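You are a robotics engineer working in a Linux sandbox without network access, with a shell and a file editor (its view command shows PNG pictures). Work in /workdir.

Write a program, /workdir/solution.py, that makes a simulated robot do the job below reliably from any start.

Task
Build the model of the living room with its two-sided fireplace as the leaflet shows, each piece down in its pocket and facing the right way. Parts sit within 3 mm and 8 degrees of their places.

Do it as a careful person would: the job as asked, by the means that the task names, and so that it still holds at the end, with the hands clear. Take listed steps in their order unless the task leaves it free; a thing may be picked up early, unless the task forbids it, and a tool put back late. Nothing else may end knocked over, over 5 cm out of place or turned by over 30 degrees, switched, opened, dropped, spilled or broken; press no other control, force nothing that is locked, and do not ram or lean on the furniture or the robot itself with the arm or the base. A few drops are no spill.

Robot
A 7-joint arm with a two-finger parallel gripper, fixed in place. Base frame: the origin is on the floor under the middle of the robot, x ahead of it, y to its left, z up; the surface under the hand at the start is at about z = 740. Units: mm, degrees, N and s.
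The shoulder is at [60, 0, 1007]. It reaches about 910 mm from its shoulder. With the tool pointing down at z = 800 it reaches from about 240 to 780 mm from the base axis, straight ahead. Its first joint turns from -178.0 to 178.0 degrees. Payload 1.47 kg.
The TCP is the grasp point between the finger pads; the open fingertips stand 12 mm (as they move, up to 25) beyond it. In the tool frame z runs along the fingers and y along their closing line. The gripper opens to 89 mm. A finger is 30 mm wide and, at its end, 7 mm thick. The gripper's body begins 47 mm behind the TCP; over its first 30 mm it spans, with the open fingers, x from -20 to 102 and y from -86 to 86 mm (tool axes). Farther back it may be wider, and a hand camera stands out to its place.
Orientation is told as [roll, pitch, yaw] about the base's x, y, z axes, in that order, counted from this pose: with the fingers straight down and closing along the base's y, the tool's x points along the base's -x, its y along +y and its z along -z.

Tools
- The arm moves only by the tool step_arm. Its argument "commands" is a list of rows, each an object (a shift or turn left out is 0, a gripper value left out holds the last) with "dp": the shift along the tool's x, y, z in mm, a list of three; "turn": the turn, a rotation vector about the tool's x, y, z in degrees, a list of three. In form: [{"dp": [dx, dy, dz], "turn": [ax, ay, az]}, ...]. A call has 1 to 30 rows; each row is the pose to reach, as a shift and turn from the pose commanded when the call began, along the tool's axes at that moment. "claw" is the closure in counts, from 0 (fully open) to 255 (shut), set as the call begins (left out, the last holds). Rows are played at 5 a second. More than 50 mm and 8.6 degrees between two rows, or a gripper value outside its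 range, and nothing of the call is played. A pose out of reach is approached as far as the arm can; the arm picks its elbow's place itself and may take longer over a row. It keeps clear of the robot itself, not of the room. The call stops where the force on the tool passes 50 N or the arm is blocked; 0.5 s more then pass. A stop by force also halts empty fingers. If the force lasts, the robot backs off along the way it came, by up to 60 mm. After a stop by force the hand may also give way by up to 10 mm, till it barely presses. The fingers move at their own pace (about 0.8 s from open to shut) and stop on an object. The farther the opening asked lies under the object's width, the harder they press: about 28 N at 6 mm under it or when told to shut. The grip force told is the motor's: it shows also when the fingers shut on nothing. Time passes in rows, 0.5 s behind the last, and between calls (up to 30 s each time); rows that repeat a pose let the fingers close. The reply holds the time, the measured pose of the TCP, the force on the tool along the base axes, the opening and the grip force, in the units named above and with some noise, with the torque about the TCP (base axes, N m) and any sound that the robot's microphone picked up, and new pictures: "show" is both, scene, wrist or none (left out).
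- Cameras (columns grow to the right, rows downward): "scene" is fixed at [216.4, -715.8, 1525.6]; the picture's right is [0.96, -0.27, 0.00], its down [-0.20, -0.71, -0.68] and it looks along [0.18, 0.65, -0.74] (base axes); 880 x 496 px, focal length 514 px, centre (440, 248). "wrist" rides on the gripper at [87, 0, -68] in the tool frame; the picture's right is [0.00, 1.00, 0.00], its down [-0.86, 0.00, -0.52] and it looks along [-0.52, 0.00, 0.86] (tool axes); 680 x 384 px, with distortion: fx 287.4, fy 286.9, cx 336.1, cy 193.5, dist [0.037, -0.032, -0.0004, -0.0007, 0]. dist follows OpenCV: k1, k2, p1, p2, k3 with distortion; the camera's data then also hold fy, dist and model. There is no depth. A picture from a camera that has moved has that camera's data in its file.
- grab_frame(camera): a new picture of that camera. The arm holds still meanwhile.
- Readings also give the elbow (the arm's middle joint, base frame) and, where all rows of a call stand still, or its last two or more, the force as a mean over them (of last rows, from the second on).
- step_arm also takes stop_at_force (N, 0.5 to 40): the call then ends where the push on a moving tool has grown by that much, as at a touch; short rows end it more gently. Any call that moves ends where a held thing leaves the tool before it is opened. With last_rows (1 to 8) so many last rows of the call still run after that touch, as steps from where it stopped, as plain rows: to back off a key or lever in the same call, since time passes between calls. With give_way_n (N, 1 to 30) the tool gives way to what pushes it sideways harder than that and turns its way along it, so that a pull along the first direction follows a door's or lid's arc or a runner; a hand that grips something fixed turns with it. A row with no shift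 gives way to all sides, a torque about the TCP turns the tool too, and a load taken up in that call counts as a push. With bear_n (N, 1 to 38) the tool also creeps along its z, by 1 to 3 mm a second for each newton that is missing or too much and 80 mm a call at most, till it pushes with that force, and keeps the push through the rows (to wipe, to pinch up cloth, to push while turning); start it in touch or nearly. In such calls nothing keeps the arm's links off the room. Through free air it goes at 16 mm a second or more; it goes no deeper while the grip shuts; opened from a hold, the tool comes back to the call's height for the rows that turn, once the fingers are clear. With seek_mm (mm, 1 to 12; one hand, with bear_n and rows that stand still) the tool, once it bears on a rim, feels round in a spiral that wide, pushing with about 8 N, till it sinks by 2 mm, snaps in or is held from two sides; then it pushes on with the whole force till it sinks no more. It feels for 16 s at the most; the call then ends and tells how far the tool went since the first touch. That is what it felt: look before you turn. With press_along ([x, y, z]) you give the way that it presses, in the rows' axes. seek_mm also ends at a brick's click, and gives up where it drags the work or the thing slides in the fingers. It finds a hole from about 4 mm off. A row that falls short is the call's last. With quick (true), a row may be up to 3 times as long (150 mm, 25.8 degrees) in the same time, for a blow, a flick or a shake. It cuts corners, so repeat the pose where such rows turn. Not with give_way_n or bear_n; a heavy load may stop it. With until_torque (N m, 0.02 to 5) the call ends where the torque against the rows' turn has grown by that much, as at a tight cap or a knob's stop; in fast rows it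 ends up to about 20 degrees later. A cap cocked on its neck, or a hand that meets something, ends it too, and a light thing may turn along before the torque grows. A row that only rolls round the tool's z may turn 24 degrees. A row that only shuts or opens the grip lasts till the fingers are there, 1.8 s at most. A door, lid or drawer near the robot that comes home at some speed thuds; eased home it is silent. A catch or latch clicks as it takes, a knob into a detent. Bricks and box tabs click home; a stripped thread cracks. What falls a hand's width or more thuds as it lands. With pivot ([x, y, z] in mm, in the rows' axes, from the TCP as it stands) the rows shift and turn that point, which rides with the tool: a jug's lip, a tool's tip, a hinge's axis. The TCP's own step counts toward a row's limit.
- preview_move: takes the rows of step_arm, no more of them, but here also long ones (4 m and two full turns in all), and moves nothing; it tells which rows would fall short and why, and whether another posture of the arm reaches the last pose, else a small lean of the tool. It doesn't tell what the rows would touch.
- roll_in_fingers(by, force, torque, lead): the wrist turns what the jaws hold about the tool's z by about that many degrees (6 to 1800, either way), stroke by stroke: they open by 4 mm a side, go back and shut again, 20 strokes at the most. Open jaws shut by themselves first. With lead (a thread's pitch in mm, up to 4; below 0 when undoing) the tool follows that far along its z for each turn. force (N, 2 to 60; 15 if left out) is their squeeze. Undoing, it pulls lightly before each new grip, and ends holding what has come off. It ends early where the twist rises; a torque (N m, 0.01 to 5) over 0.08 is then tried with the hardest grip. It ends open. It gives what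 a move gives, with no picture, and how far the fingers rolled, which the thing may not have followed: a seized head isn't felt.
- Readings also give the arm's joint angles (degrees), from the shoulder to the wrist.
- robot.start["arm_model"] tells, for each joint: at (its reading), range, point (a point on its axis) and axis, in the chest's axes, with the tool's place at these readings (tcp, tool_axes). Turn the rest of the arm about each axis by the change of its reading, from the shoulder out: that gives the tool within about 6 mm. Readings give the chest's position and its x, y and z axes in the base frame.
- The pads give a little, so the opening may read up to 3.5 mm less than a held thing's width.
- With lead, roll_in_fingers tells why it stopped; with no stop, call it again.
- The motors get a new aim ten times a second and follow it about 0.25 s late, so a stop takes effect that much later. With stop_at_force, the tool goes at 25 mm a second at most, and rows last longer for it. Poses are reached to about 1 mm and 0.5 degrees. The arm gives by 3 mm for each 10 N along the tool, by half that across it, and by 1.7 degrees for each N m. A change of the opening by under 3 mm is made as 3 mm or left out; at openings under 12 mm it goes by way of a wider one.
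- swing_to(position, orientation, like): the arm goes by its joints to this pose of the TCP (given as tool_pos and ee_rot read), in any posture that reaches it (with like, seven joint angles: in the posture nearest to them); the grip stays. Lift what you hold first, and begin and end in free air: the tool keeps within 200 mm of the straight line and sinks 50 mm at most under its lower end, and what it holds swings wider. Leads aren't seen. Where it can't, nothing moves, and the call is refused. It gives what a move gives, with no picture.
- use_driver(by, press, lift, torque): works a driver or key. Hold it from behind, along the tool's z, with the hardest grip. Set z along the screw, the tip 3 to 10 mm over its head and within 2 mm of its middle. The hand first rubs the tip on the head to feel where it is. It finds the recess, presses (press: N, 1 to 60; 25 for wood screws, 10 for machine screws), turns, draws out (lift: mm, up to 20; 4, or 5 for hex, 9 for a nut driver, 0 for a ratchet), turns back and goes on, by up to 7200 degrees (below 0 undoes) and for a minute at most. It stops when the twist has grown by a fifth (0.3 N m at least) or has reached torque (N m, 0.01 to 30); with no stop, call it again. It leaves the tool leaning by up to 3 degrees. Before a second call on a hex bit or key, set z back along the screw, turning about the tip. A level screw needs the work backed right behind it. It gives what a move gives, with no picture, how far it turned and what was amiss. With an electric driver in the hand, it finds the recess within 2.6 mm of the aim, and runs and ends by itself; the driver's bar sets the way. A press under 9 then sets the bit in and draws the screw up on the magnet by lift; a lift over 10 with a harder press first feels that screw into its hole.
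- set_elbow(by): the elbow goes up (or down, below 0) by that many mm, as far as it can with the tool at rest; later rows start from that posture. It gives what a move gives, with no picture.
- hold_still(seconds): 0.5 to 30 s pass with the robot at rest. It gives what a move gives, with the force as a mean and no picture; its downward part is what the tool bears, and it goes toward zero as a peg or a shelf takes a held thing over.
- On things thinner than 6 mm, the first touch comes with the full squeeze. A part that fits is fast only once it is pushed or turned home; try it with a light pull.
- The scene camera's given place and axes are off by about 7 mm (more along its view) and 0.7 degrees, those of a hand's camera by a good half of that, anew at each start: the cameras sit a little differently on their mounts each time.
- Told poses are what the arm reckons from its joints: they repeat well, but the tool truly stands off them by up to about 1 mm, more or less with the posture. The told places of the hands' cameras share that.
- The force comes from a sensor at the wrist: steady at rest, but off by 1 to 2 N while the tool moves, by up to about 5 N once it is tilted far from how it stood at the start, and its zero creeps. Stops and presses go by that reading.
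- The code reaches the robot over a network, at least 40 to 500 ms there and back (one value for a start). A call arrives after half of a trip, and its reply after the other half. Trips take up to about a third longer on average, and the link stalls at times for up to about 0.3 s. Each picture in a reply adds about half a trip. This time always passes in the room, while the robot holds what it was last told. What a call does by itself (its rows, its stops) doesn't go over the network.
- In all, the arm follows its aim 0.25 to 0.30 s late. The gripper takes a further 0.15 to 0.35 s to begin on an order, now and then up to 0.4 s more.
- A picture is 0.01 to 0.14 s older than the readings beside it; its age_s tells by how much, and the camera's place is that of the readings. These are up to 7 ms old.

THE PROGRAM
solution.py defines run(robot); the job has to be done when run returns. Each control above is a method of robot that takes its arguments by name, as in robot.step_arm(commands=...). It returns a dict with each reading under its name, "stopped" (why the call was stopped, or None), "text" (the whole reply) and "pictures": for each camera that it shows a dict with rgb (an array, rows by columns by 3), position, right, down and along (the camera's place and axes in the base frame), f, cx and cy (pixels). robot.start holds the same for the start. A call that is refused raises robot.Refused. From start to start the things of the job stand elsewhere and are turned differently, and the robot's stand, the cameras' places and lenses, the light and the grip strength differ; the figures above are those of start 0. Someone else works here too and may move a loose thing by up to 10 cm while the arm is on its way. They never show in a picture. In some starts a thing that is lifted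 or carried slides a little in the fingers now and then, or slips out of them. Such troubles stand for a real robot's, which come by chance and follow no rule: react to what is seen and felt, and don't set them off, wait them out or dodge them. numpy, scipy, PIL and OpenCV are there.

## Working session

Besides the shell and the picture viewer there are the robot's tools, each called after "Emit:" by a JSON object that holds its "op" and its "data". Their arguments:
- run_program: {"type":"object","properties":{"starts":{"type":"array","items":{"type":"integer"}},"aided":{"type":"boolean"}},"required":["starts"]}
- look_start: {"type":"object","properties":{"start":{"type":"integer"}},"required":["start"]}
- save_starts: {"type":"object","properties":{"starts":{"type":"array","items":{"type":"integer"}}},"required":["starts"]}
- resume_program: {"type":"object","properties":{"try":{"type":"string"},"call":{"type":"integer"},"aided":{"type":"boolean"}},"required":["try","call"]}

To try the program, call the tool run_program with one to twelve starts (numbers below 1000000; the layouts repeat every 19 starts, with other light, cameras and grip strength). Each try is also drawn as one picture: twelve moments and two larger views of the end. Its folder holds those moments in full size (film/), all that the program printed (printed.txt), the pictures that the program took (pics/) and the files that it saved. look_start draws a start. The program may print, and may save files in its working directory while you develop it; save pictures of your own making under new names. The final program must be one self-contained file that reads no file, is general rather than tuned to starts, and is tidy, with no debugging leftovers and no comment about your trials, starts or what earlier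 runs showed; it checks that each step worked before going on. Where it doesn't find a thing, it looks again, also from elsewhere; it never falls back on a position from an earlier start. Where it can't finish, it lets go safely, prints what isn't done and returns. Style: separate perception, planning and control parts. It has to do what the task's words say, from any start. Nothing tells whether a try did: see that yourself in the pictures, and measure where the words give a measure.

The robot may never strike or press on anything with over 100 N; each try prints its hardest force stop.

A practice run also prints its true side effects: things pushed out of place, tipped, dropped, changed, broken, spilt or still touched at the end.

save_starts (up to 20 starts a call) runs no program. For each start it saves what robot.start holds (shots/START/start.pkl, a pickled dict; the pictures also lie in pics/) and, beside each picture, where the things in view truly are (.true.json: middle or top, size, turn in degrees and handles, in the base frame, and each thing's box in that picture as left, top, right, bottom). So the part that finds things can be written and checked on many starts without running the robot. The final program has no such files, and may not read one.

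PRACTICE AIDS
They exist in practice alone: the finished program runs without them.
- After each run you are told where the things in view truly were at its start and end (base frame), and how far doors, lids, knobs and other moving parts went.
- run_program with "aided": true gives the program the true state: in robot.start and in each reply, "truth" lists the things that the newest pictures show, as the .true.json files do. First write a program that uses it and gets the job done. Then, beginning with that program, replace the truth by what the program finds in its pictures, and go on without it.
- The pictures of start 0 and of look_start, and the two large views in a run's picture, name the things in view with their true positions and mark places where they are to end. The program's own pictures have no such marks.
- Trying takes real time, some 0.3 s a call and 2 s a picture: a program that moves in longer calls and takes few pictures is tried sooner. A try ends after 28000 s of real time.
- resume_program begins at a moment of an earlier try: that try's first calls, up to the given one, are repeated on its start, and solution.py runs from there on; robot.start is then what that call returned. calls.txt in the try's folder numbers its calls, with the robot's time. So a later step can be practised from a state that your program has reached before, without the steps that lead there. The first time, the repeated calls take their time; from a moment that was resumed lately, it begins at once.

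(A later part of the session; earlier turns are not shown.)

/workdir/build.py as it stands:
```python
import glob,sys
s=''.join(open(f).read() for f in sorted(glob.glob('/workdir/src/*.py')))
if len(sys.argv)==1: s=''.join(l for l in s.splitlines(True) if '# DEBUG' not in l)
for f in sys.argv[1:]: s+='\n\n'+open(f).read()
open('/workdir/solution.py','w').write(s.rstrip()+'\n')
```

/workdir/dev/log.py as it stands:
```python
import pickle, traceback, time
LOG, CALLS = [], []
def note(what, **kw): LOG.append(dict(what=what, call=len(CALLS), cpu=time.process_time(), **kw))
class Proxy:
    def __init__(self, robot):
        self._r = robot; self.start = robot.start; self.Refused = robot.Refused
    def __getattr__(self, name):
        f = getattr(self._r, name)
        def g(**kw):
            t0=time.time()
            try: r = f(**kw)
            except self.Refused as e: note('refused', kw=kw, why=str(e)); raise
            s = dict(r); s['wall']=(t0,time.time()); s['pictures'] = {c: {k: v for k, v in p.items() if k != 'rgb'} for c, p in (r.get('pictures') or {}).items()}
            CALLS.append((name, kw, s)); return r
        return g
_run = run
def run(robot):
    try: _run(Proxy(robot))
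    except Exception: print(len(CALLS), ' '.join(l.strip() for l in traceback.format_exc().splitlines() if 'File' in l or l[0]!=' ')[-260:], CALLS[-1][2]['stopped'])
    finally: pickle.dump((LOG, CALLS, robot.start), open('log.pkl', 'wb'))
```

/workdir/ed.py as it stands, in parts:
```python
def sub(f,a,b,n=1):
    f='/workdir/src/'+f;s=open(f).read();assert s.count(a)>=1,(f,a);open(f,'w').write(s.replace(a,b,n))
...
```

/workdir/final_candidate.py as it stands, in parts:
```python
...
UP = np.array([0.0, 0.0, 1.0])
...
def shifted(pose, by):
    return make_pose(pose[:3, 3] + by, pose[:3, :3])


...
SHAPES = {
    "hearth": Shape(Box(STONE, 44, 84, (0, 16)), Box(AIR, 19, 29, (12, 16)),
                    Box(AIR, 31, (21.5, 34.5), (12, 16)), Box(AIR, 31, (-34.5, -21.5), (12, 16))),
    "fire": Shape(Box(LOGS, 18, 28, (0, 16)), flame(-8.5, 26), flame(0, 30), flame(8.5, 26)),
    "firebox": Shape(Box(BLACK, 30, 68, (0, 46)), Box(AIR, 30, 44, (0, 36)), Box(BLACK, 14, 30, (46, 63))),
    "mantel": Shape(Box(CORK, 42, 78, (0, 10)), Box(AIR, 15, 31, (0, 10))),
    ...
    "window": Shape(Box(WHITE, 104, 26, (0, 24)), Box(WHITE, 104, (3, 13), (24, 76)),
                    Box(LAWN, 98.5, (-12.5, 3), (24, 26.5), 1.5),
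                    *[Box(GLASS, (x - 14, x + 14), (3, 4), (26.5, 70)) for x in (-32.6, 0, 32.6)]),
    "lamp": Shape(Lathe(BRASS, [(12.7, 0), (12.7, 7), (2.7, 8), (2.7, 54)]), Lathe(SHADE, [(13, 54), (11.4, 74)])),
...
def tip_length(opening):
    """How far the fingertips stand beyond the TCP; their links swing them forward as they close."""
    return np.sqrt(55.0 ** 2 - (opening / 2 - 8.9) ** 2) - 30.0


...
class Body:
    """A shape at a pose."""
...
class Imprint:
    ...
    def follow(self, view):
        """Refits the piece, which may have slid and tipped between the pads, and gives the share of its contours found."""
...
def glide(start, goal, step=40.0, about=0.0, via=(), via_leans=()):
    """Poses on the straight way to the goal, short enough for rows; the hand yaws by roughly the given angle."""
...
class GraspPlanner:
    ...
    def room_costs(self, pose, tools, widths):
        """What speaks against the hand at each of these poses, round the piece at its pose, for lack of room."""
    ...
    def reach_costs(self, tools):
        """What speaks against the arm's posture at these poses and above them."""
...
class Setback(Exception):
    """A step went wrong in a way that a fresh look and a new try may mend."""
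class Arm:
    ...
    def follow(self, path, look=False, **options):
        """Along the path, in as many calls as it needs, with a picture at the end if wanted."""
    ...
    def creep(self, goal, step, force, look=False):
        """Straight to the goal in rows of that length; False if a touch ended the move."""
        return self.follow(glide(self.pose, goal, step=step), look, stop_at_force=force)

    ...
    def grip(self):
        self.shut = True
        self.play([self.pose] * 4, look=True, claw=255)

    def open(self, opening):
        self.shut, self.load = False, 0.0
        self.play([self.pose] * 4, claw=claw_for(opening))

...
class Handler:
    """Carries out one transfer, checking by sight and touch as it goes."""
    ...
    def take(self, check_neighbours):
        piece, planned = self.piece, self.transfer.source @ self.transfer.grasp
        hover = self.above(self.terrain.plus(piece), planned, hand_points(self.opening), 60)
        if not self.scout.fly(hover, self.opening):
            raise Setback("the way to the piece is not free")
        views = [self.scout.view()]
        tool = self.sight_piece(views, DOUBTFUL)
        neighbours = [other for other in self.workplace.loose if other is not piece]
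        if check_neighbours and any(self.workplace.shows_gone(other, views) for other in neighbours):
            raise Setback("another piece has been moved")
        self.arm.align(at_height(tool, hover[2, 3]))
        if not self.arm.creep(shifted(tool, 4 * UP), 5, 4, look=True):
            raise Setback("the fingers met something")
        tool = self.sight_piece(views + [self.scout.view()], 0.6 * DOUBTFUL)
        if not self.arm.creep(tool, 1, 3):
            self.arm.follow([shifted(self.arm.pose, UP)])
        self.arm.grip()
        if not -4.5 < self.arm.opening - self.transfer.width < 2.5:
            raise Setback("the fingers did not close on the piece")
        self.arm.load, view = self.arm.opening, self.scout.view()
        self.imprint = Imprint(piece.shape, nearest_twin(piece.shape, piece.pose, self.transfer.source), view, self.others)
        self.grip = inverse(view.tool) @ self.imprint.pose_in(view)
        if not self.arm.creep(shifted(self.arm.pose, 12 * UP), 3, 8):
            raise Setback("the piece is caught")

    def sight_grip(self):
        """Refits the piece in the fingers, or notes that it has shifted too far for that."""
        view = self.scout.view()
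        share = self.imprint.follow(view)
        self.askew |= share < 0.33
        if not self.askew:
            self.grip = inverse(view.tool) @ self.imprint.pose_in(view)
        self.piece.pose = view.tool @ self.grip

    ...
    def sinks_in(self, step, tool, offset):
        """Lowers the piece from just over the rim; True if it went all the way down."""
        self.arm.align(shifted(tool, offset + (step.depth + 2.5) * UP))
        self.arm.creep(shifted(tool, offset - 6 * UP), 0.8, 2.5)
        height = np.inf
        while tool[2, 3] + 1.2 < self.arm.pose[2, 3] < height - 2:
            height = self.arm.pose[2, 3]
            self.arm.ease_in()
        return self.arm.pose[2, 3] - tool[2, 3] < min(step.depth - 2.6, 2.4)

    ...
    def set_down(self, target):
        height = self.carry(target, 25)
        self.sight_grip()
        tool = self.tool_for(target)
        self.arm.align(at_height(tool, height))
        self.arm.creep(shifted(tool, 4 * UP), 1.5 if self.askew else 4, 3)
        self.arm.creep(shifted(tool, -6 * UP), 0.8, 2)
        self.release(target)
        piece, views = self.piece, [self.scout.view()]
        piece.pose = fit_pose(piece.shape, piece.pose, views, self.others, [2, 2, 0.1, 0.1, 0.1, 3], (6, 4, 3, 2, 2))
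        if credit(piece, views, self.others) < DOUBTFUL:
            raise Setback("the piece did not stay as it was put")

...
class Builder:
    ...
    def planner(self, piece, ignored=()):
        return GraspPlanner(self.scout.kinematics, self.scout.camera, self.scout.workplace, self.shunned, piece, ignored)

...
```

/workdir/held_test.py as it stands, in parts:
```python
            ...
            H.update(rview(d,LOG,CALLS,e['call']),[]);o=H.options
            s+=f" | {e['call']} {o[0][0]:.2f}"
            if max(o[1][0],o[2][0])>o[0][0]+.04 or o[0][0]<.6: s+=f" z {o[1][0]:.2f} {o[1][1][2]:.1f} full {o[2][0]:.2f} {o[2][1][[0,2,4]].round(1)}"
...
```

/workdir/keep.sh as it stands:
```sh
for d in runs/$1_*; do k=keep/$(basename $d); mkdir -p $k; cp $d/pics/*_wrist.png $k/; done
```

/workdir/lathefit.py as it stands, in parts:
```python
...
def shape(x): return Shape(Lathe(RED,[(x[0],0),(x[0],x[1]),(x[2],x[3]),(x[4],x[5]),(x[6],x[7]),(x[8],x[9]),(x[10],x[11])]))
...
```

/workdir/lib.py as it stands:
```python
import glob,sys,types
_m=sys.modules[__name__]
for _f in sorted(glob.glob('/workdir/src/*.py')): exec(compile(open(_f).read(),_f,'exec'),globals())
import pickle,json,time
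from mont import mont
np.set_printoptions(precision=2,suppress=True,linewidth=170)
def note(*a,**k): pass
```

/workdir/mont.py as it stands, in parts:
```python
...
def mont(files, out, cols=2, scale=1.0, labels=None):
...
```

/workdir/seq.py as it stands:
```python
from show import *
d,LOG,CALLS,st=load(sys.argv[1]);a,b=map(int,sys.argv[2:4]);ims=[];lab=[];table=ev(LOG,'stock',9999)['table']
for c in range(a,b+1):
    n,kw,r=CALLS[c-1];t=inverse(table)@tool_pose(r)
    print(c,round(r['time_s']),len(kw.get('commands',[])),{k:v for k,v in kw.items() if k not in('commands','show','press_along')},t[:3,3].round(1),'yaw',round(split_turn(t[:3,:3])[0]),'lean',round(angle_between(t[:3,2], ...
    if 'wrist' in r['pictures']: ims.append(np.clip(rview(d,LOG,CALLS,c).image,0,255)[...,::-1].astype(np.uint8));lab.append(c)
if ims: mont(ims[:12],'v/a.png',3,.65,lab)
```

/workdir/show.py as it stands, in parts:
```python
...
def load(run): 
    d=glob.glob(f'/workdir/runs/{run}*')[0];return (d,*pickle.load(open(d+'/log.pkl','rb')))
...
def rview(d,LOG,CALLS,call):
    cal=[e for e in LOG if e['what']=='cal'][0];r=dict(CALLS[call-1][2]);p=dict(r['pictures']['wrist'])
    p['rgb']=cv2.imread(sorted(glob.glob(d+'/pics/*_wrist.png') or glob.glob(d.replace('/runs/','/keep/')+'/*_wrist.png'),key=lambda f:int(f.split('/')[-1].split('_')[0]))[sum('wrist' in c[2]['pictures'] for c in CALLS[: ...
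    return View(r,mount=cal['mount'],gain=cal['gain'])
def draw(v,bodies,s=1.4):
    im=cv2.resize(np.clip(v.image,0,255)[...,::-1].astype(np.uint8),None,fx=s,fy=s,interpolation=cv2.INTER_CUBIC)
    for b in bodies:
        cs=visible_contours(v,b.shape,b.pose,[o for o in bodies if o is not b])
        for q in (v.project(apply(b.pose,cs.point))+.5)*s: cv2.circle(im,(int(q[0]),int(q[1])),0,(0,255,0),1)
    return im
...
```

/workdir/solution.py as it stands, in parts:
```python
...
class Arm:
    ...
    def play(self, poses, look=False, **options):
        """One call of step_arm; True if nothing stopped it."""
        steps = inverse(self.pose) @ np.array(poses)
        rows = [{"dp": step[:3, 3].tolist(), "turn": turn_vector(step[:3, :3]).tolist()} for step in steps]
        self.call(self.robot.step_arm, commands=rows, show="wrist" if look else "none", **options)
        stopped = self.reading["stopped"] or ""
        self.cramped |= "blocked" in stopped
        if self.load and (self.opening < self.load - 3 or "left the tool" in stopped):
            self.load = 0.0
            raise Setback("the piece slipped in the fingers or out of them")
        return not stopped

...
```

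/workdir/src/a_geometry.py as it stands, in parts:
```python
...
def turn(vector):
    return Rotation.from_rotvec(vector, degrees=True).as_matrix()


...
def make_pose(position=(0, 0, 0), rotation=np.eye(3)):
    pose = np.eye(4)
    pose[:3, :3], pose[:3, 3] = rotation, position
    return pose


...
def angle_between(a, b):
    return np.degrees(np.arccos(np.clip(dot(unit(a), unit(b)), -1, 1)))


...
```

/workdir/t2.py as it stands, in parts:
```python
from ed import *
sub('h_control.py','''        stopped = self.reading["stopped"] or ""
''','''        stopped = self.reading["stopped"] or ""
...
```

```bash
cd /workdir && export OMP_NUM_THREADS=1 OPENBLAS_NUM_THREADS=1; cp -r src src_v6; python3 - <<'E'
from ed import *
sub('b_kit.py',"(24, 26.5), 1.5)","(24, 28), 1.5)")
sub('b_kit.py',"(26.5, 70)","(28, 70)")
sub('h_control.py',"self.transfer.width < 2.5:","self.transfer.width < 3:")
sub('h_control.py',"share < 0.33","share < 0.4")
sub('h_control.py',"""        self.arm.creep(shifted(tool, offset - 6 * UP), 0.8, 2.5)
""","""        if self.arm.creep(shifted(tool, offset - 9 * UP), 0.8, 2.5):
            self.askew = True
            raise Setback("the piece did not touch down")
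""")
sub('h_control.py',"""        self.arm.creep(shifted(tool, -6 * UP), 0.8, 2)
""","""        self.arm.creep(shifted(tool, -self.piece.shape.radius * UP), 0.8, 2)
""")
E
cat dev/topple.py dev/cfg.py
```

```text
def run(robot):
    R=Proxy(robot); B=Builder(R); S=B.scout; arm=S.arm
    rng=np.random.default_rng(int(abs(robot.start['tool_pos'][1]*10+robot.start['pictures']['wrist']['f']*100))+SEED)
    todo=set(ALWAYS)|set(rng.choice([k for k in SHAPES if k not in ALWAYS],EXTRA,replace=False))
    advance=B.advance
    def topple(step):
        W=S.workplace
        tr=step.kind in todo and step.kind not in W.missing() and next_transfer(B.planner,W,step)
        if not tr or not tr.step: return advance(step)
        todo.remove(step.kind);piece=tr.piece;P=B.planner(piece);H=Handler(S,P,tr)
        try:
            H.take(False)
            best=None
            for _ in range(25):
                at=rng.choice(parking_spots(W,P.terrain,piece.shape,3))
                if rng.random()<WILD:
                    at=piece.middle+rng.uniform(.2,1)*(tr.target[:3,3]-piece.middle);at[2]=W.ground(at)
                    if apply(inverse(W.table),at)[1]<-70: continue
                axis=rng.choice([0,0,180,180,90,270])+rng.uniform(-20,20)
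                pose=make_pose(at,turn(UP*rng.uniform(0,360))@turn(direction(axis)*rng.uniform(58,75)))
                hover=H.above(H.terrain,pose@inverse(H.grip),H.load_points,-50)
                path=S.navigator.route(H.terrain,arm.pose,arm.roll,hover,H.load_points,True)
                h=Body(piece.shape,hover@H.grip).points[:,2].min()-at[2]
                if path and np.isfinite(P.reach_costs(hover[None])[0]) and (not best or h<best[0]): best=h,path,hover
                if best and best[0]<45: break
            if not best: raise Setback('no way')
            h,path,hover=best
            arm.follow(path+[shifted(hover,-8*UP)]); arm.open(min(H.opening+14,88)); arm.follow(glide(arm.pose,shifted(arm.pose@make_pose([0,0,-20]),60*UP)))
        except Setback as e:
            print('topple',piece.kind,e); arm.let_go(W.ground(arm.pose[:3,3]))
        note('setback',why='TOPPLED '+piece.kind)
        W.loose.remove(piece);B.just_looked=True;S.look_about()
    B.advance=topple
    try: B.build();print('built')
    except Exception: print(traceback.format_exc()[-400:])
    finally: pickle.dump((LOG, CALLS, robot.start), open('log.pkl', 'wb'))
SEED,ALWAYS,EXTRA,WILD=1,(),7,0.6
```

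```bash
cd /workdir && cat > dev/askew.py <<'E'
_take=Handler.take
TODO={'window','television','firebox','armchair','media unit','lamp','seat','ottoman'}
def take(self,check):
    _take(self,check)
    arm=self.arm
    if self.piece.kind not in TODO or not self.transfer.step: return
    rng=np.random.default_rng(len(CALLS))
    up=arm.pose;down=shifted(up,-12*UP);z=tip_length(self.transfer.width)-12
    for th in sorted(rng.uniform(18,55,8)*rng.choice([-1,1],8),key=lambda a:-abs(a))[1:]:
        t=shifted(down@make_pose([0,0,z],turn([0,th,0]))@make_pose([0,0,-z]),4*UP)
        if angle_between(t[:3,2],-UP)<58 and np.isfinite(self.planner.room_costs(self.transfer.source,t[None],[self.transfer.width])[0]+self.planner.reach_costs(t[None])[0]): break
    else: return
    TODO.remove(self.piece.kind)
    arm.creep(down,2,3);arm.open(self.opening);arm.follow(glide(arm.pose,t));arm.grip()
    arm.creep(shifted(arm.pose,40*UP),4,8);arm.follow(glide(arm.pose,shifted(down,45*UP)));arm.load=arm.opening if arm.opening>2 else self.transfer.width
    note('setback',why=f'SWUNG {self.piece.kind} {th:.0f}')
Handler.take=take
print=lambda s,_p=print:_p(s) if 'looking again' not in str(s) else None
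E
sed -i 's/^print=lambda s,_p=print:_p(s) if .looking again. not in str(s) else None/print=lambda *s,_p=print:_p(*s) if "looking again" not in str(s) else None/' dev/askew.py; tail -1 dev/askew.py; python3 build.py dev/log.py dev/askew.py; python3 -c "import solution"
```

```text
print=lambda *s,_p=print:_p(*s) if "looking again" not in str(s) else None
```

Emit:
{"op": "run_program", "data": {"starts": [314,312,311,321]}}

```text
start 314: the program ran to its end; ended at 2034 s after 685 calls; force stops 0; side effects: none; picture: runs/031_start314/film.png
truly, at the start (base frame, mm): model hearth middle [176.0, 583.0, 753.0], turned 46.0 degrees; model log fire middle [94.0, 577.0, 760.0], turned 20.0 degrees; model firebox middle [550.0, 188.0, 776.0], turned 39.0 degrees; model mantel middle [495.0, 143.0, 750.0], turned -1.0 degrees; model chimney middle [693.0, 142.0, 768.0], turned 45.0 degrees; model sofa corner middle [-26.0, 563.0, 766.0], turned -43.0 degrees; model sofa seat middle [25.0, 508.0, 766.0], turned -49.0 degrees; model sofa seat middle [154.0, 517.0, 766.0], turned 135.0 degrees; model coffee table middle [97.0, 666.0, 757.0], turned 40.0 degrees; model media unit middle [166.0, 704.0, 758.0], turned -44.0 degrees; model television middle [629.0, 101.0, 767.0], turned -52.0 degrees; model ottoman middle [90.0, 476.0, 758.0], turned 75.0 degrees; model ottoman middle [424.0, 91.0, 758.0], turned -48.0 degrees; model armchair middle [31.0, 617.0, 771.0], turned -41.0 degrees; model armchair middle [508.0, 0.0, 771.0], turned -97.0 degrees; model pedestal table middle [550.0, 69.0, 765.0], turned -48.0 degrees
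truly, at the end (base frame, mm): model hearth middle [371.0, 341.0, 763.0], turned -48.0 degrees; model log fire middle [372.0, 341.0, 782.0], turned -48.0 degrees; model firebox middle [371.0, 341.0, 798.0], turned -48.0 degrees; model mantel middle [371.0, 342.0, 818.0], turned 132.0 degrees; model chimney middle [371.0, 341.0, 846.0], turned 133.0 degrees; model sofa corner middle [193.0, 399.0, 776.0], turned -48.0 degrees; model sofa seat middle [228.0, 430.0, 776.0], turned -138.0 degrees; model sofa seat middle [225.0, 364.0, 776.0], turned -48.0 degrees; model coffee table middle [301.0, 400.0, 767.0], turned 132.0 degrees; model media unit middle [362.0, 498.0, 768.0], turned -48.0 degrees; model television middle [362.0, 498.0, 799.0], turned -48.0 degrees; model ottoman middle [441.0, 326.0, 768.0], turned -20.0 degrees; model ottoman middle [350.0, 244.0, 768.0], turned 40.0 degrees; model armchair middle [479.0, 285.0, 781.0], turned 42.0 degrees; model armchair middle [388.0, 203.0, 781.0], turned 42.0 degrees; model pedestal table middle [430.0, 248.0, 775.0], turned -32.0 degrees
The model is built.

start 312: the program ran to its end; ended at 3648 s after 1145 calls; force stops 0; side effects: none; picture: runs/031_start312/film.png
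truly, at the start (base frame, mm): model hearth middle [494.0, 144.0, 753.0], turned -1.0 degrees; model log fire middle [436.0, 173.0, 760.0], turned 166.0 degrees; model firebox middle [439.0, -405.0, 776.0], turned -134.0 degrees; model mantel middle [349.0, -410.0, 750.0], turned 173.0 degrees; model chimney middle [481.0, -541.0, 768.0], turned -6.0 degrees; model sofa corner middle [342.0, 278.0, 766.0], turned -90.0 degrees; model sofa seat middle [335.0, 203.0, 766.0], turned -96.0 degrees; model sofa seat middle [411.0, 125.0, 766.0], turned -97.0 degrees; model coffee table middle [497.0, 238.0, 757.0], turned 30.0 degrees; model media unit middle [576.0, 234.0, 758.0], turned -91.0 degrees; model television middle [425.0, -512.0, 767.0], turned 70.0 degrees; model ottoman middle [333.0, 128.0, 758.0], turned -93.0 degrees; model ottoman middle [269.0, -431.0, 758.0], turned 122.0 degrees; model armchair middle [420.0, 273.0, 771.0], turned -88.0 degrees; model armchair middle [262.0, -572.0, 771.0], turned 169.0 degrees; model pedestal table middle [258.0, -506.0, 765.0], turned -74.0 degrees
truly, at the end (base frame, mm): model hearth middle [441.0, -163.0, 763.0], turned -95.0 degrees; model log fire middle [441.0, -163.0, 782.0], turned 85.0 degrees; model firebox middle [441.0, -163.0, 798.0], turned -95.0 degrees; model mantel middle [441.0, -163.0, 818.0], turned 84.0 degrees; model chimney middle [441.0, -163.0, 846.0], turned -95.0 degrees; model sofa corner middle [363.0, 8.0, 776.0], turned -96.0 degrees; model sofa seat middle [410.0, 4.0, 776.0], turned 174.0 degrees; model sofa seat middle [359.0, -39.0, 776.0], turned -95.0 degrees; model coffee table middle [437.0, -71.0, 767.0], turned -96.0 degrees; model media unit middle [550.0, -49.0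, 768.0], turned 85.0 degrees; model television middle [550.0, -49.0, 799.0], turned -95.0 degrees; model ottoman middle [356.0, -212.0, 768.0], turned 103.0 degrees; model armchair middle [351.0, -268.0, 781.0], turned -5.0 degrees; model armchair middle [472.0, -279.0, 781.0], turned -5.0 degrees; model pedestal table middle [413.0, -267.0, 775.0], turned -57.0 degrees; model vase middle [413.0, -267.0, 805.0], turned 32.0 degrees
The model is built.

start 311: the program ran to its end; ended at 2221 s after 684 calls; force stops 0; side effects: none; picture: runs/031_start311/film.png
truly, at the start (base frame, mm): model hearth middle [127.0, 595.0, 753.0], turned 53.0 degrees; model log fire middle [52.0, 556.0, 760.0], turned 90.0 degrees; model firebox middle [564.0, 262.0, 776.0], turned 76.0 degrees; model mantel middle [508.0, 188.0, 750.0], turned 52.0 degrees; model chimney middle [705.0, 228.0, 768.0], turned 54.0 degrees; model sofa corner middle [-71.0, 548.0, 766.0], turned -36.0 degrees; model sofa seat middle [-13.0, 500.0, 766.0], turned -42.0 degrees; model sofa seat middle [94.0, 516.0, 766.0], turned -43.0 degrees; model coffee table middle [37.0, 667.0, 757.0], turned 47.0 degrees; model media unit middle [101.0, 714.0, 758.0], turned -37.0 degrees; model television middle [678.0, 167.0, 767.0], turned 74.0 degrees; model ottoman middle [46.0, 454.0, 758.0], turned -39.0 degrees; model ottoman middle [474.0, 119.0, 758.0], turned -69.0 degrees; model armchair middle [-22.0, 609.0, 771.0], turned -34.0 degrees; model armchair middle [561.0, 45.0, 771.0], turned 45.0 degrees; model pedestal table middle [575.0, 134.0, 765.0], turned -39.0 degrees
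truly, at the end (base frame, mm): model hearth middle [336.0, 385.0, 763.0], turned -39.0 degrees; model log fire middle [337.0, 385.0, 782.0], turned -38.0 degrees; model firebox middle [336.0, 385.0, 798.0], turned 141.0 degrees; model mantel middle [336.0, 385.0, 818.0], turned 142.0 degrees; model chimney middle [336.0, 384.0, 846.0], turned 142.0 degrees; model sofa corner middle [151.0, 415.0, 776.0], turned -39.0 degrees; model sofa seat middle [188.0, 385.0, 776.0], turned -39.0 degrees; model sofa seat middle [181.0, 451.0, 776.0], turned -129.0 degrees; model coffee table middle [258.0, 433.0, 767.0], turned 141.0 degrees; model media unit middle [303.0, 539.0, 768.0], turned 141.0 degrees; model television middle [303.0, 538.0, 799.0], turned -39.0 degrees; model ottoman middle [408.0, 383.0, 768.0], turned -40.0 degrees; model ottoman middle [331.0, 287.0, 768.0], turned 103.0 degrees; model armchair middle [452.0, 347.0, 781.0], turned 51.0 degrees; model armchair middle [375.0, 251.0, 781.0], turned 52.0 degrees; model pedestal table middle [409.0, 303.0, 775.0], turned -4.0 degrees
The model is built.

start 321: the program ran to its end; ended at 2791 s after 792 calls; force stops 0; side effects: none; picture: runs/031_start321/film.png
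truly, at the start (base frame, mm): model hearth middle [487.0, 172.0, 753.0], turned 6.0 degrees; model log fire middle [380.0, 207.0, 760.0], turned 173.0 degrees; model firebox middle [537.0, -311.0, 774.0], turned 4.0 degrees; model mantel middle [418.0, -352.0, 750.0], turned 178.0 degrees; model chimney middle [602.0, -480.0, 768.0], turned 7.0 degrees; model sofa corner middle [320.0, 286.0, 766.0], turned -83.0 degrees; model sofa seat middle [318.0, 179.0, 766.0], turned -158.0 degrees; model sofa seat middle [407.0, 142.0, 766.0], turned -90.0 degrees; model coffee table middle [480.0, 286.0, 757.0], turned 0.0 degrees; model media unit middle [557.0, 271.0, 758.0], turned -84.0 degrees; model television middle [524.0, -427.0, 767.0], turned -145.0 degrees; model ottoman middle [326.0, 115.0, 758.0], turned -20.0 degrees; model ottoman middle [351.0, -376.0, 758.0], turned -152.0 degrees; model armchair middle [420.0, 293.0, 771.0], turned 33.0 degrees; model armchair middle [386.0, -482.0, 771.0], turned -26.0 degrees; model pedestal table middle [400.0, -564.0, 760.0], turned 4.0 degrees
truly, at the end (base frame, mm): model hearth middle [474.0, -125.0, 763.0], turned -86.0 degrees; model log fire middle [474.0, -125.0, 782.0], turned 93.0 degrees; model firebox middle [474.0, -125.0, 798.0], turned -86.0 degrees; model mantel middle [474.0, -126.0, 818.0], turned -86.0 degrees; model chimney middle [474.0, -125.0, 846.0], turned 94.0 degrees; model sofa corner middle [371.0, 32.0, 776.0], turned -87.0 degrees; model sofa seat middle [374.0, -15.0, 776.0], turned -87.0 degrees; model sofa seat middle [418.0, 35.0, 776.0], turned -177.0 degrees; model coffee table middle [457.0, -35.0, 767.0], turned 93.0 degrees; model media unit middle [564.0, 4.0, 768.0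], turned 93.0 degrees; model television middle [564.0, 4.0, 799.0], turned -86.0 degrees; model ottoman middle [398.0, -187.0, 768.0], turned -129.0 degrees; model ottoman middle [520.0, -179.0, 768.0], turned -123.0 degrees; model armchair middle [402.0, -243.0, 781.0], turned 4.0 degrees; model armchair middle [523.0, -235.0, 781.0], turned 3.0 degrees; model pedestal table middle [462.0, -233.0, 775.0], turned 33.0 degrees
The model is built.
```

```bash
cd /workdir && export OMP_NUM_THREADS=1 OPENBLAS_NUM_THREADS=1; python3 build.py; sh keep.sh 031; ls keep/031_start312 | wc -l; python3 - <<'E'
from show import *
for r in ('314','312','311','321'):
    d,LOG,CALLS,st=load('031_start'+r);print('\n==',r,'maxF',max(round(float(np.linalg.norm(c[2]['force'])),1) for c in CALLS));o=[];sw=False
    for e in LOG:
        if e['what']=='setback' and e['call']>20:
            w=e['why'];sw='SWUNG' in w
            o.append(('\n' if sw else '')+f"{e['call']} "+w.replace('the piece ','').replace('in the fingers','').replace('or out of them','').replace('the fingers','f.')+';')
        if e['what']=='grip' and sw: o.append(f"({e['share']:.2f})")
    print(' '.join(o))
E
```

```text
532

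== 314 maxF 18.7
39 hearth: slipped  ; 68 fire: slipped  ; 
101 SWUNG firebox -38; (0.47) (0.47) 115 firebox: does not seem to sit in its place; 
210 SWUNG seat 41; (0.33) (0.36) (0.35) 220 seat: has turned ; 
264 SWUNG media unit 22; (0.75) (0.80) 278 media unit: does not seem to sit in its place; 
333 SWUNG television 43; (0.52) (0.50) 
353 SWUNG armchair 49; (0.46) (0.26) (0.27) (0.29) 365 armchair: has turned ; 421 armchair: slipped  ; 462 ottoman: is not where it was; 
485 SWUNG ottoman -39; (0.50) (0.31) (0.31) (0.23) 498 ottoman: has turned ; 
564 SWUNG window -24; (0.20) (0.11) (0.13) 576 window: has turned ; 623 lamp: is not where it was;

== 312 maxF 18.4
35 hearth: slipped  ; 74 fire: has turned ; 
117 SWUNG firebox -37; (0.26) (0.28) 122 firebox: has turned ; 186 chimney: slipped  ; 
239 SWUNG seat 32; (0.41) (0.39) (0.50) 250 seat: there is no room for the hand as it holds now; 269 seat: slipped  ; 
321 SWUNG media unit 46; (0.51) (0.51) (0.34) (0.15) 341 media unit: did not touch down; 383 media unit: slipped  ; 
436 SWUNG television -23; (0.48) (0.48) (0.48) (0.51) (0.47) (0.45) (0.46) (0.47) (0.50) (0.50) (0.44) 509 television: does not go in; 
544 SWUNG armchair 45; (0.44) (0.28) (0.41) 553 armchair: has turned ; 
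643 SWUNG ottoman -28; (0.55) (0.52) (0.21) (0.09) 660 ottoman: did not touch down; 
721 SWUNG window -23; (0.64) (0.89) 
743 SWUNG lamp -27; (0.42) (0.42) (0.24) (0.25) 760 lamp: did not touch down; 833 no transfer firebox; 879 coffee table: f. met something; 903 firebox: did not stay as it was put; 914 mantel: is not where it was; 942 firebox: is not where it was; 967 firebox: did not stay as it was put; 1028 mantel: is not where it was; 1037 no transfer mantel;

== 311 maxF 20.5

73 SWUNG firebox 29; (0.33) (0.35) (0.17) 84 firebox: has turned ; 
191 SWUNG seat 30; (0.31) (0.33) (0.34) 201 seat: has turned ; 
245 SWUNG media unit 33; 248 media unit: slipped  ; 274 coffee table: is not where it was; 
312 SWUNG television 24; (0.47) (0.41) (0.35) (0.40) (0.71) 334 television: has turned ; 
372 SWUNG armchair 52; (0.52) (0.35) (0.34) (0.30) 387 armchair: has turned ; 458 armchair: did not touch down; 
519 SWUNG ottoman 38; (0.49) (0.44) (0.40) 530 ottoman: there is no room for the hand as it holds now; 
606 SWUNG window -18; (0.93) (0.94) 
625 SWUNG lamp 35; (0.31) (0.04) (0.02) 636 lamp: has turned ;

== 321 maxF 24.7

62 SWUNG firebox 45; (0.58) (0.37) (0.45) (0.47) 77 firebox: has turned ; 93 firebox: is not where it was; 108 firebox: is not where it was; 123 firebox: is not where it was; 139 firebox: is not where it was; 154 firebox: is not where it was; 169 firebox: is not where it was; 
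292 SWUNG seat 34; (0.29) (0.26) (0.31) 304 seat: has turned ; 327 seat: is not where it was; 
361 SWUNG media unit 43; (0.51) (0.68) (0.51) (0.28) 385 media unit: did not touch down; 
456 SWUNG armchair 39; (0.69) (0.82) (0.67) (0.62) 475 armchair: did not touch down; 
524 SWUNG ottoman -37; (0.38) (0.33) (0.35) 534 ottoman: has turned ; 
631 SWUNG window 23; (0.76) (0.95) 
651 SWUNG lamp 41; (0.28) (0.16) (0.05) 664 lamp: has turned ; 676 lamp: the way to is not free; 686 lamp: the way to is not free; 698 lamp: the way to is not free; 707 lamp: the way to is not free; 716 lamp: the way to is not free; 726 lamp: the way to is not free;
```

```bash
cd /workdir && export OMP_NUM_THREADS=1 OPENBLAS_NUM_THREADS=1; python3 brief.py 031_start321 | sed -n '2,11p;21,32p' | cut -c1-330; python3 brief.py 031_start312 | tail -10 | cut -c1-520; python3 seq.py 031_start321 671 677 | cut -c1-260; python3 - <<'E'
from show import *
d,LOG,CALLS,st=load('031_start321');ims=[];lab=[]
for e in LOG:
    if e['what']=='sight' and 85<e['call']<200 and e['kind']=='firebox':
        print(e['call'],e['moved'].round(1),round(e['credit'],2));ims.append(draw(rview(d,LOG,CALLS,e['call']),[Body(SHAPES['firebox'],e['pose'])],1));lab.append(e['call'])
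mont(ims[:9],'v/a.png',3,.75,lab)
E
```

```text
[27 hearth] [40 fire] [51 firebox] 
  62 SETBACK SWUNG firebox 45 SLID(63 0.11>0.41>0.58 [  0.6   1.9   0.  -13.7]) 
  77 SETBACK firebox: the piece has turned in the fingers FOUND(firebox 0.59 tilt90 [-524.  -72.   15.]) [89 firebox>park lean30] SIGHT(91 0.00) 
  93 SETBACK firebox: the piece is not where it was FOUND(firebox 0.64 tilt90 [-525.  -72.   14.]) [104 firebox>park lean31] SIGHT(106 0.00) 
  108 SETBACK firebox: the piece is not where it was FOUND(firebox 0.64 tilt90 [-525.  -72.   14.]) [119 firebox>park lean30] SIGHT(121 0.00) 
  123 SETBACK firebox: the piece is not where it was FOUND(firebox 0.60 tilt90 [-524.  -72.   15.]) [135 firebox>park lean30] SIGHT(137 0.00) 
  139 SETBACK firebox: the piece is not where it was FOUND(firebox 0.63 tilt90 [-524.  -72.   15.]) [150 firebox>park lean30] SIGHT(152 0.00) 
  154 SETBACK firebox: the piece is not where it was FOUND(firebox 0.63 tilt90 [-524.  -72.   15.]) [165 firebox>park lean30] SIGHT(167 0.00) 
  169 SETBACK firebox: the piece is not where it was FOUND(firebox 0.62 tilt90 [-525.  -72.   15.]) [180 firebox>park] [193 firebox>park lean45] [210 firebox] [229 mantel] [246 chimney] [262 corner] [278 seat] 
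  292 SETBACK SWUNG seat 34 SLID(293 0.14>0.29>0.38 [-0.  -6.9  0.   0. ]) SLID(296 0.15>0.31>0.32 [-0.  -1.3  0.   0. ]) 
  651 SETBACK SWUNG lamp 41 SLID(653 0.03>0.28>0.36 [ 0.  25.6 -0.3  0. ]) SLID(655 0.06>0.16>0.17 [ 0.  12.9 -0.   0. ]) 
  664 SETBACK lamp: the piece has turned in the fingers FOUND(lamp 0.72 tilt90 [-507.  -43.   13.]) [674 lamp>park lean30] 
  676 SETBACK lamp: the way to the piece is not free FOUND(lamp 0.72 tilt90 [-507.  -43.   13.]) [684 lamp>park lean30] 
  686 SETBACK lamp: the way to the piece is not free FOUND(lamp 0.73 tilt90 [-507.  -43.   13.]) [696 lamp>park lean30] 
  698 SETBACK lamp: the way to the piece is not free FOUND(lamp 0.71 tilt90 [-507.  -43.   14.]) [705 lamp>park lean30] 
  707 SETBACK lamp: the way to the piece is not free FOUND(lamp 0.69 tilt90 [-507.  -43.   14.]) [714 lamp>park lean30] 
  716 SETBACK lamp: the way to the piece is not free FOUND(lamp 0.65 tilt90 [-507.  -43.   14.]) [723 lamp>park lean30] 
  726 SETBACK lamp: the way to the piece is not free FOUND(lamp 0.60 tilt90 [-506.  -43.   12.]) [733 lamp>park] [748 lamp>park lean60] [761 lamp] [773 plant]
  743 SETBACK SWUNG lamp -27 SLID(745 0.18>0.42>0.45 [ 0.  25.3  0.2  0. ]) SLID(747 0.26>0.42>0.45 [0.  7.7 0.1 0. ]) 
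  760 SETBACK lamp: the piece did not touch down FOUND(lamp 0.77 tilt90 [295. -42.  18.]) [769 lamp>park lean30] [782 lamp] [798 plant] UNSEATED?(822 coffee table n7 a551 s0.04 f0.04 r3.9 [-2.1 -4.3  2.  -5.1  0.  -8.3]) UNSEATED?(822 chimney n7 a641 s0.04 f0.05 r3.1 [ 1.5 -1.4  0.6 -4.4 -1.8 -4. ]) UNSEATED?(822 mantel n7 a380 s0.03 f0.04 r3.8 [-1.2 -1.   0.9 -2.9  2.9 -0.9]) UNSEATED?(822 firebox n7 a232 s0.14 f0.20 r2.3 [-0.2  0.8  1.6 -1.2  0.7  0.2]) FOUND(chimney 0.72 tilt90 [-70.  -0.  55.]) MISSING ['firebo
  833 SETBACK no transfer firebox FOUND(coffee table 0.60 tilt178 [-66. -12.  26.]) MISSING ['firebox', 'mantel'] MISSING ['firebox', 'mantel'] MISSING ['firebox', 'mantel'] MISSING ['firebox', 'mantel'] [874 coffee >park] 
  879 SETBACK coffee table: the fingers met something FOUND(coffee table 0.63 tilt0 [-67. -12.  27.]) FOUND(mantel 0.45 tilt79 [-19.   4.  42.]) FOUND(firebox 0.51 tilt100 [ 0. -1. 45.]) [886 firebox>park] 
  903 SETBACK firebox: the piece did not stay as it was put FOUND(firebox 0.50 tilt82 [-520.  -60.   18.]) [910 mantel>park] SIGHT(912 0.00) 
  914 SETBACK mantel: the piece is not where it was MISSING ['mantel'] [921 coffee >park] [935 firebox>park lean37] SIGHT(940 0.09) 
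  942 SETBACK firebox: the piece is not where it was FOUND(mantel 0.53 tilt92 [-521.  -39.   21.]) FOUND(firebox 0.66 tilt82 [-520.  -60.   18.]) [949 firebox>park lean22] SLID(960 0.36>0.61>0.93 [ 0.3  0.5  0.1 -2.1]) 
  967 SETBACK firebox: the piece did not stay as it was put FOUND(firebox 0.53 tilt82 [573.   6.  18.]) [975 firebox>park lean23] SIGHT(979 0.29) [989 firebox>park lean45] [1001 firebox] LEFT(1015 3.2) [1024 mantel>park lean32] SIGHT(1026 0.00) 
  1028 SETBACK mantel: the piece is not where it was MISSING ['mantel'] 
  1037 SETBACK no transfer mantel FOUND(mantel 0.70 tilt19 [59. 61. 38.]) [1052 window>park] [1066 mantel] [1082 chimney>park lean30] [1093 chimney] [1110 coffee ] [1126 window]
671 2315 13 {'claw': 0} [-440.5   11.5  196.8] yaw -66 lean 1 w 88.8 F [0.4, 0.3, -0.1]  []
672 2318 13 {'claw': 0} [-382.7    1.7  196.3] yaw -127 lean 2 w 88.8 F [0.1, 0.4, 0.0]  []
673 2322 14 {'claw': 0} [-360.8  -48.6  196.6] yaw 167 lean 3 w 88.8 F [0.3, 0.1, 0.3]  []
674 2325 10 {'claw': 0} [-448.2  -34.8  214.1] yaw 169 lean 28 w 88.8 F [0.8, 0.0, 0.2]  []
675 2338 3 {} [-448.2  -34.8  214.1] yaw 169 lean 28 w 88.8 F [0.8, 0.0, 0.4]  []
676 2342 14 {'stop_at_force': 8} [-448.2  -34.3  273.7] yaw 169 lean 28 w 88.8 F [0.7, 0.5, 0.3]  []
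677 2346 17 {'claw': 0} [-386.6 -121.9  181.6] yaw -152 lean 39 w 88.8 F [0.9, 0.8, 0.0]  []
91 [0. 0. 0. 0. 0. 0.] 0.0
106 [0. 0. 0. 0. 0. 0.] 0.0
121 [0. 0. 0. 0. 0. 0.] 0.0
137 [0. 0. 0. 0. 0. 0.] 0.0
152 [0. 0. 0. 0. 0. 0.] 0.0
167 [0. 0. 0. 0. 0. 0.] 0.0
181 [-0.4  0.4 -0.5 -0.  -0.   0. ] 0.64
184 [-0.6  0.4  0.1  0.   0.   0. ] 0.47
194 [-0.4 -0.7 -0.4  0.  -0.  -0. ] 0.7
198 [-0.  -0.1 -0.5  0.  -0.   0.1] 0.56
```

View /workdir/v/a.png

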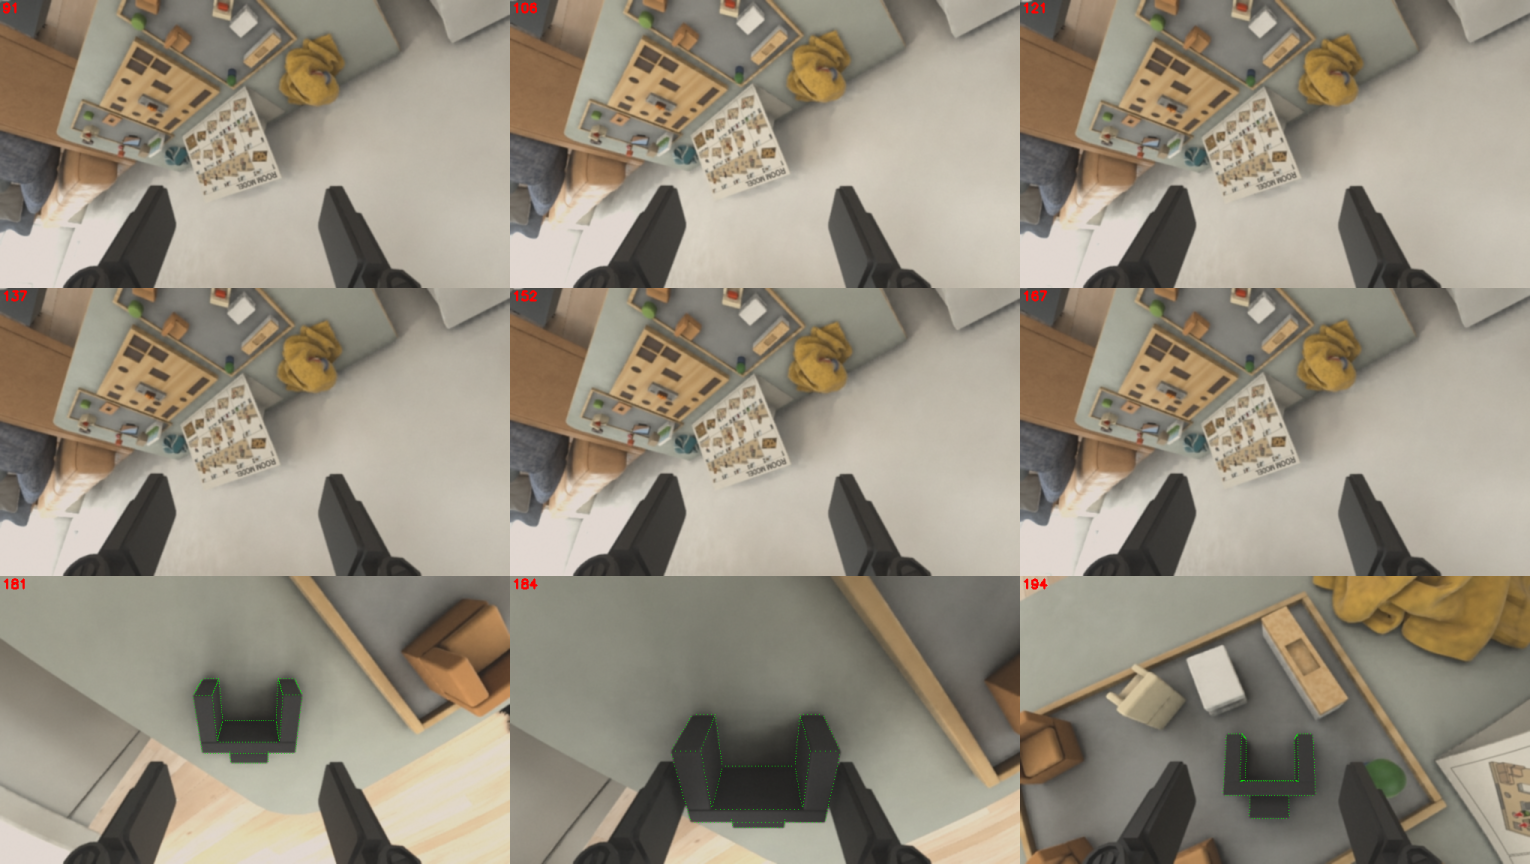

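```bash
cd /workdir && export OMP_NUM_THREADS=1 OPENBLAS_NUM_THREADS=1; python3 seq.py 031_start312 743 769 | cut -c1-170
```

```text
743 2176 5 {} [390.8 -92.  131.1] yaw -144 lean 0 w 24.8 F [0.0, -0.3, 0.1]  []
744 2183 30 {} [-14.5 -95.5 127.8] yaw -90 lean 0 w 24.5 F [0.1, -0.6, -0.1]  []
745 2184 4 {} [-13.2 -95.2 122.4] yaw -90 lean 0 w 24.5 F [0.0, -0.5, 0.2]  []
746 2186 2 {} [-14.1 -95.9 122.2] yaw -90 lean 0 w 24.5 F [-0.1, -0.4, 0.2]  []
747 2188 5 {'stop_at_force': 4} [-13.8 -95.4 130.4] yaw -90 lean 0 w 24.5 F [0.2, -0.5, 0.3]  []
748 2190 3 {} [-13.8 -95.7 137.2] yaw -90 lean 1 w 24.5 F [-0.1, -0.3, 0.2]  []
749 2195 22 {'stop_at_force': 2.5} [-14.1 -95.4 120.2] yaw -90 lean 0 w 24.5 F [0.1, -0.3, 0.1]  []
750 2201 30 {'stop_at_force': 8} [-14.1 -95.9 209.8] yaw -90 lean 0 w 24.5 F [-0.2, -0.3, -0.1]  []
751 2207 24 {'stop_at_force': 8} [-13.8 -95.8 272. ] yaw -90 lean 0 w 24.5 F [0.1, -0.5, 0.0]  []
752 2214 30 {} [304.7 -35.  157.6] yaw -161 lean 0 w 24.5 F [0.0, -0.4, -0.2]  []
753 2216 2 {} [304.3 -36.1 157.5] yaw -161 lean 0 w 24.5 F [-0.1, -0.5, -0.1]  []
754 2221 24 {'stop_at_force': 3} [304.5 -36.3 123.3] yaw -161 lean 0 w 24.5 F [-0.1, -0.2, 0.3]  []
755 2228 30 {'stop_at_force': 2} [304.7 -36.9  99.3] yaw -161 lean 0 w 24.5 F [0.1, -0.4, -0.1]  []
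756 2232 27 {'stop_at_force': 2} [304.8 -36.   89. ] yaw -161 lean 0 w 24.5 F [0.1, -0.3, 0.3] stopped in row 16: the force on the tool changed by as much as was asked; t
757 2234 4 {'claw': 152} [304.8 -36.   89. ] yaw -161 lean 0 w 36.4 F [0.0, -0.4, 0.1]  []
758 2237 13 {'stop_at_force': 6} [305.1 -36.  133.5] yaw -161 lean 0 w 36.4 F [0.1, -0.3, -0.2]  []
759 2238 3 {} [305.1 -36.  133.5] yaw -161 lean 0 w 36.4 F [0.1, -0.3, -0.2]  []
760 2242 14 {'stop_at_force': 8} [304.7 -36.  194. ] yaw -161 lean 0 w 36.4 F [0.3, -0.3, 0.0]  []
761 2248 20 {'claw': 0} [297.4 -94.7 194.5] yaw 88 lean 2 w 88.5 F [0.0, -0.3, 0.0]  []
762 2249 0 {'by': 250} [297.4 -94.7 194.5] yaw 88 lean 2 w 88.5 F [0.0, -0.3, 0.0]  ['out of reach, approached as far as the arm can: row 1']
763 2253 16 {'claw': 0} [283.4 -17.  212.8] yaw 140 lean 28 w 88.5 F [0.4, -0.2, 0.2]  []
764 2254 0 {'by': 250} [283.4 -16.5 212.5] yaw 141 lean 28 w 88.5 F [0.4, -0.1, -0.2]  ['out of reach, approached as far as the arm can: row 1']
765 2257 10 {'claw': 0} [356.  -68.3 194.2] yaw 142 lean 1 w 88.5 F [0.2, -0.2, 0.2]  []
766 2260 14 {'claw': 0} [358.6 -12.1 194.8] yaw -153 lean 1 w 88.5 F [0.1, -0.2, 0.0]  []
767 2264 13 {'claw': 0} [306.8  23.7 194.7] yaw -98 lean 2 w 88.5 F [0.1, -0.2, -0.2]  []
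768 2267 14 {'claw': 0} [255.1  -3.3 193.8] yaw -36 lean 1 w 88.5 F [0.2, -0.4, 0.1]  []
769 2271 13 {'claw': 0} [253.7 -71.  194.1] yaw 12 lean 8 w 88.5 F [0.1, -0.1, 0.3]  []
```

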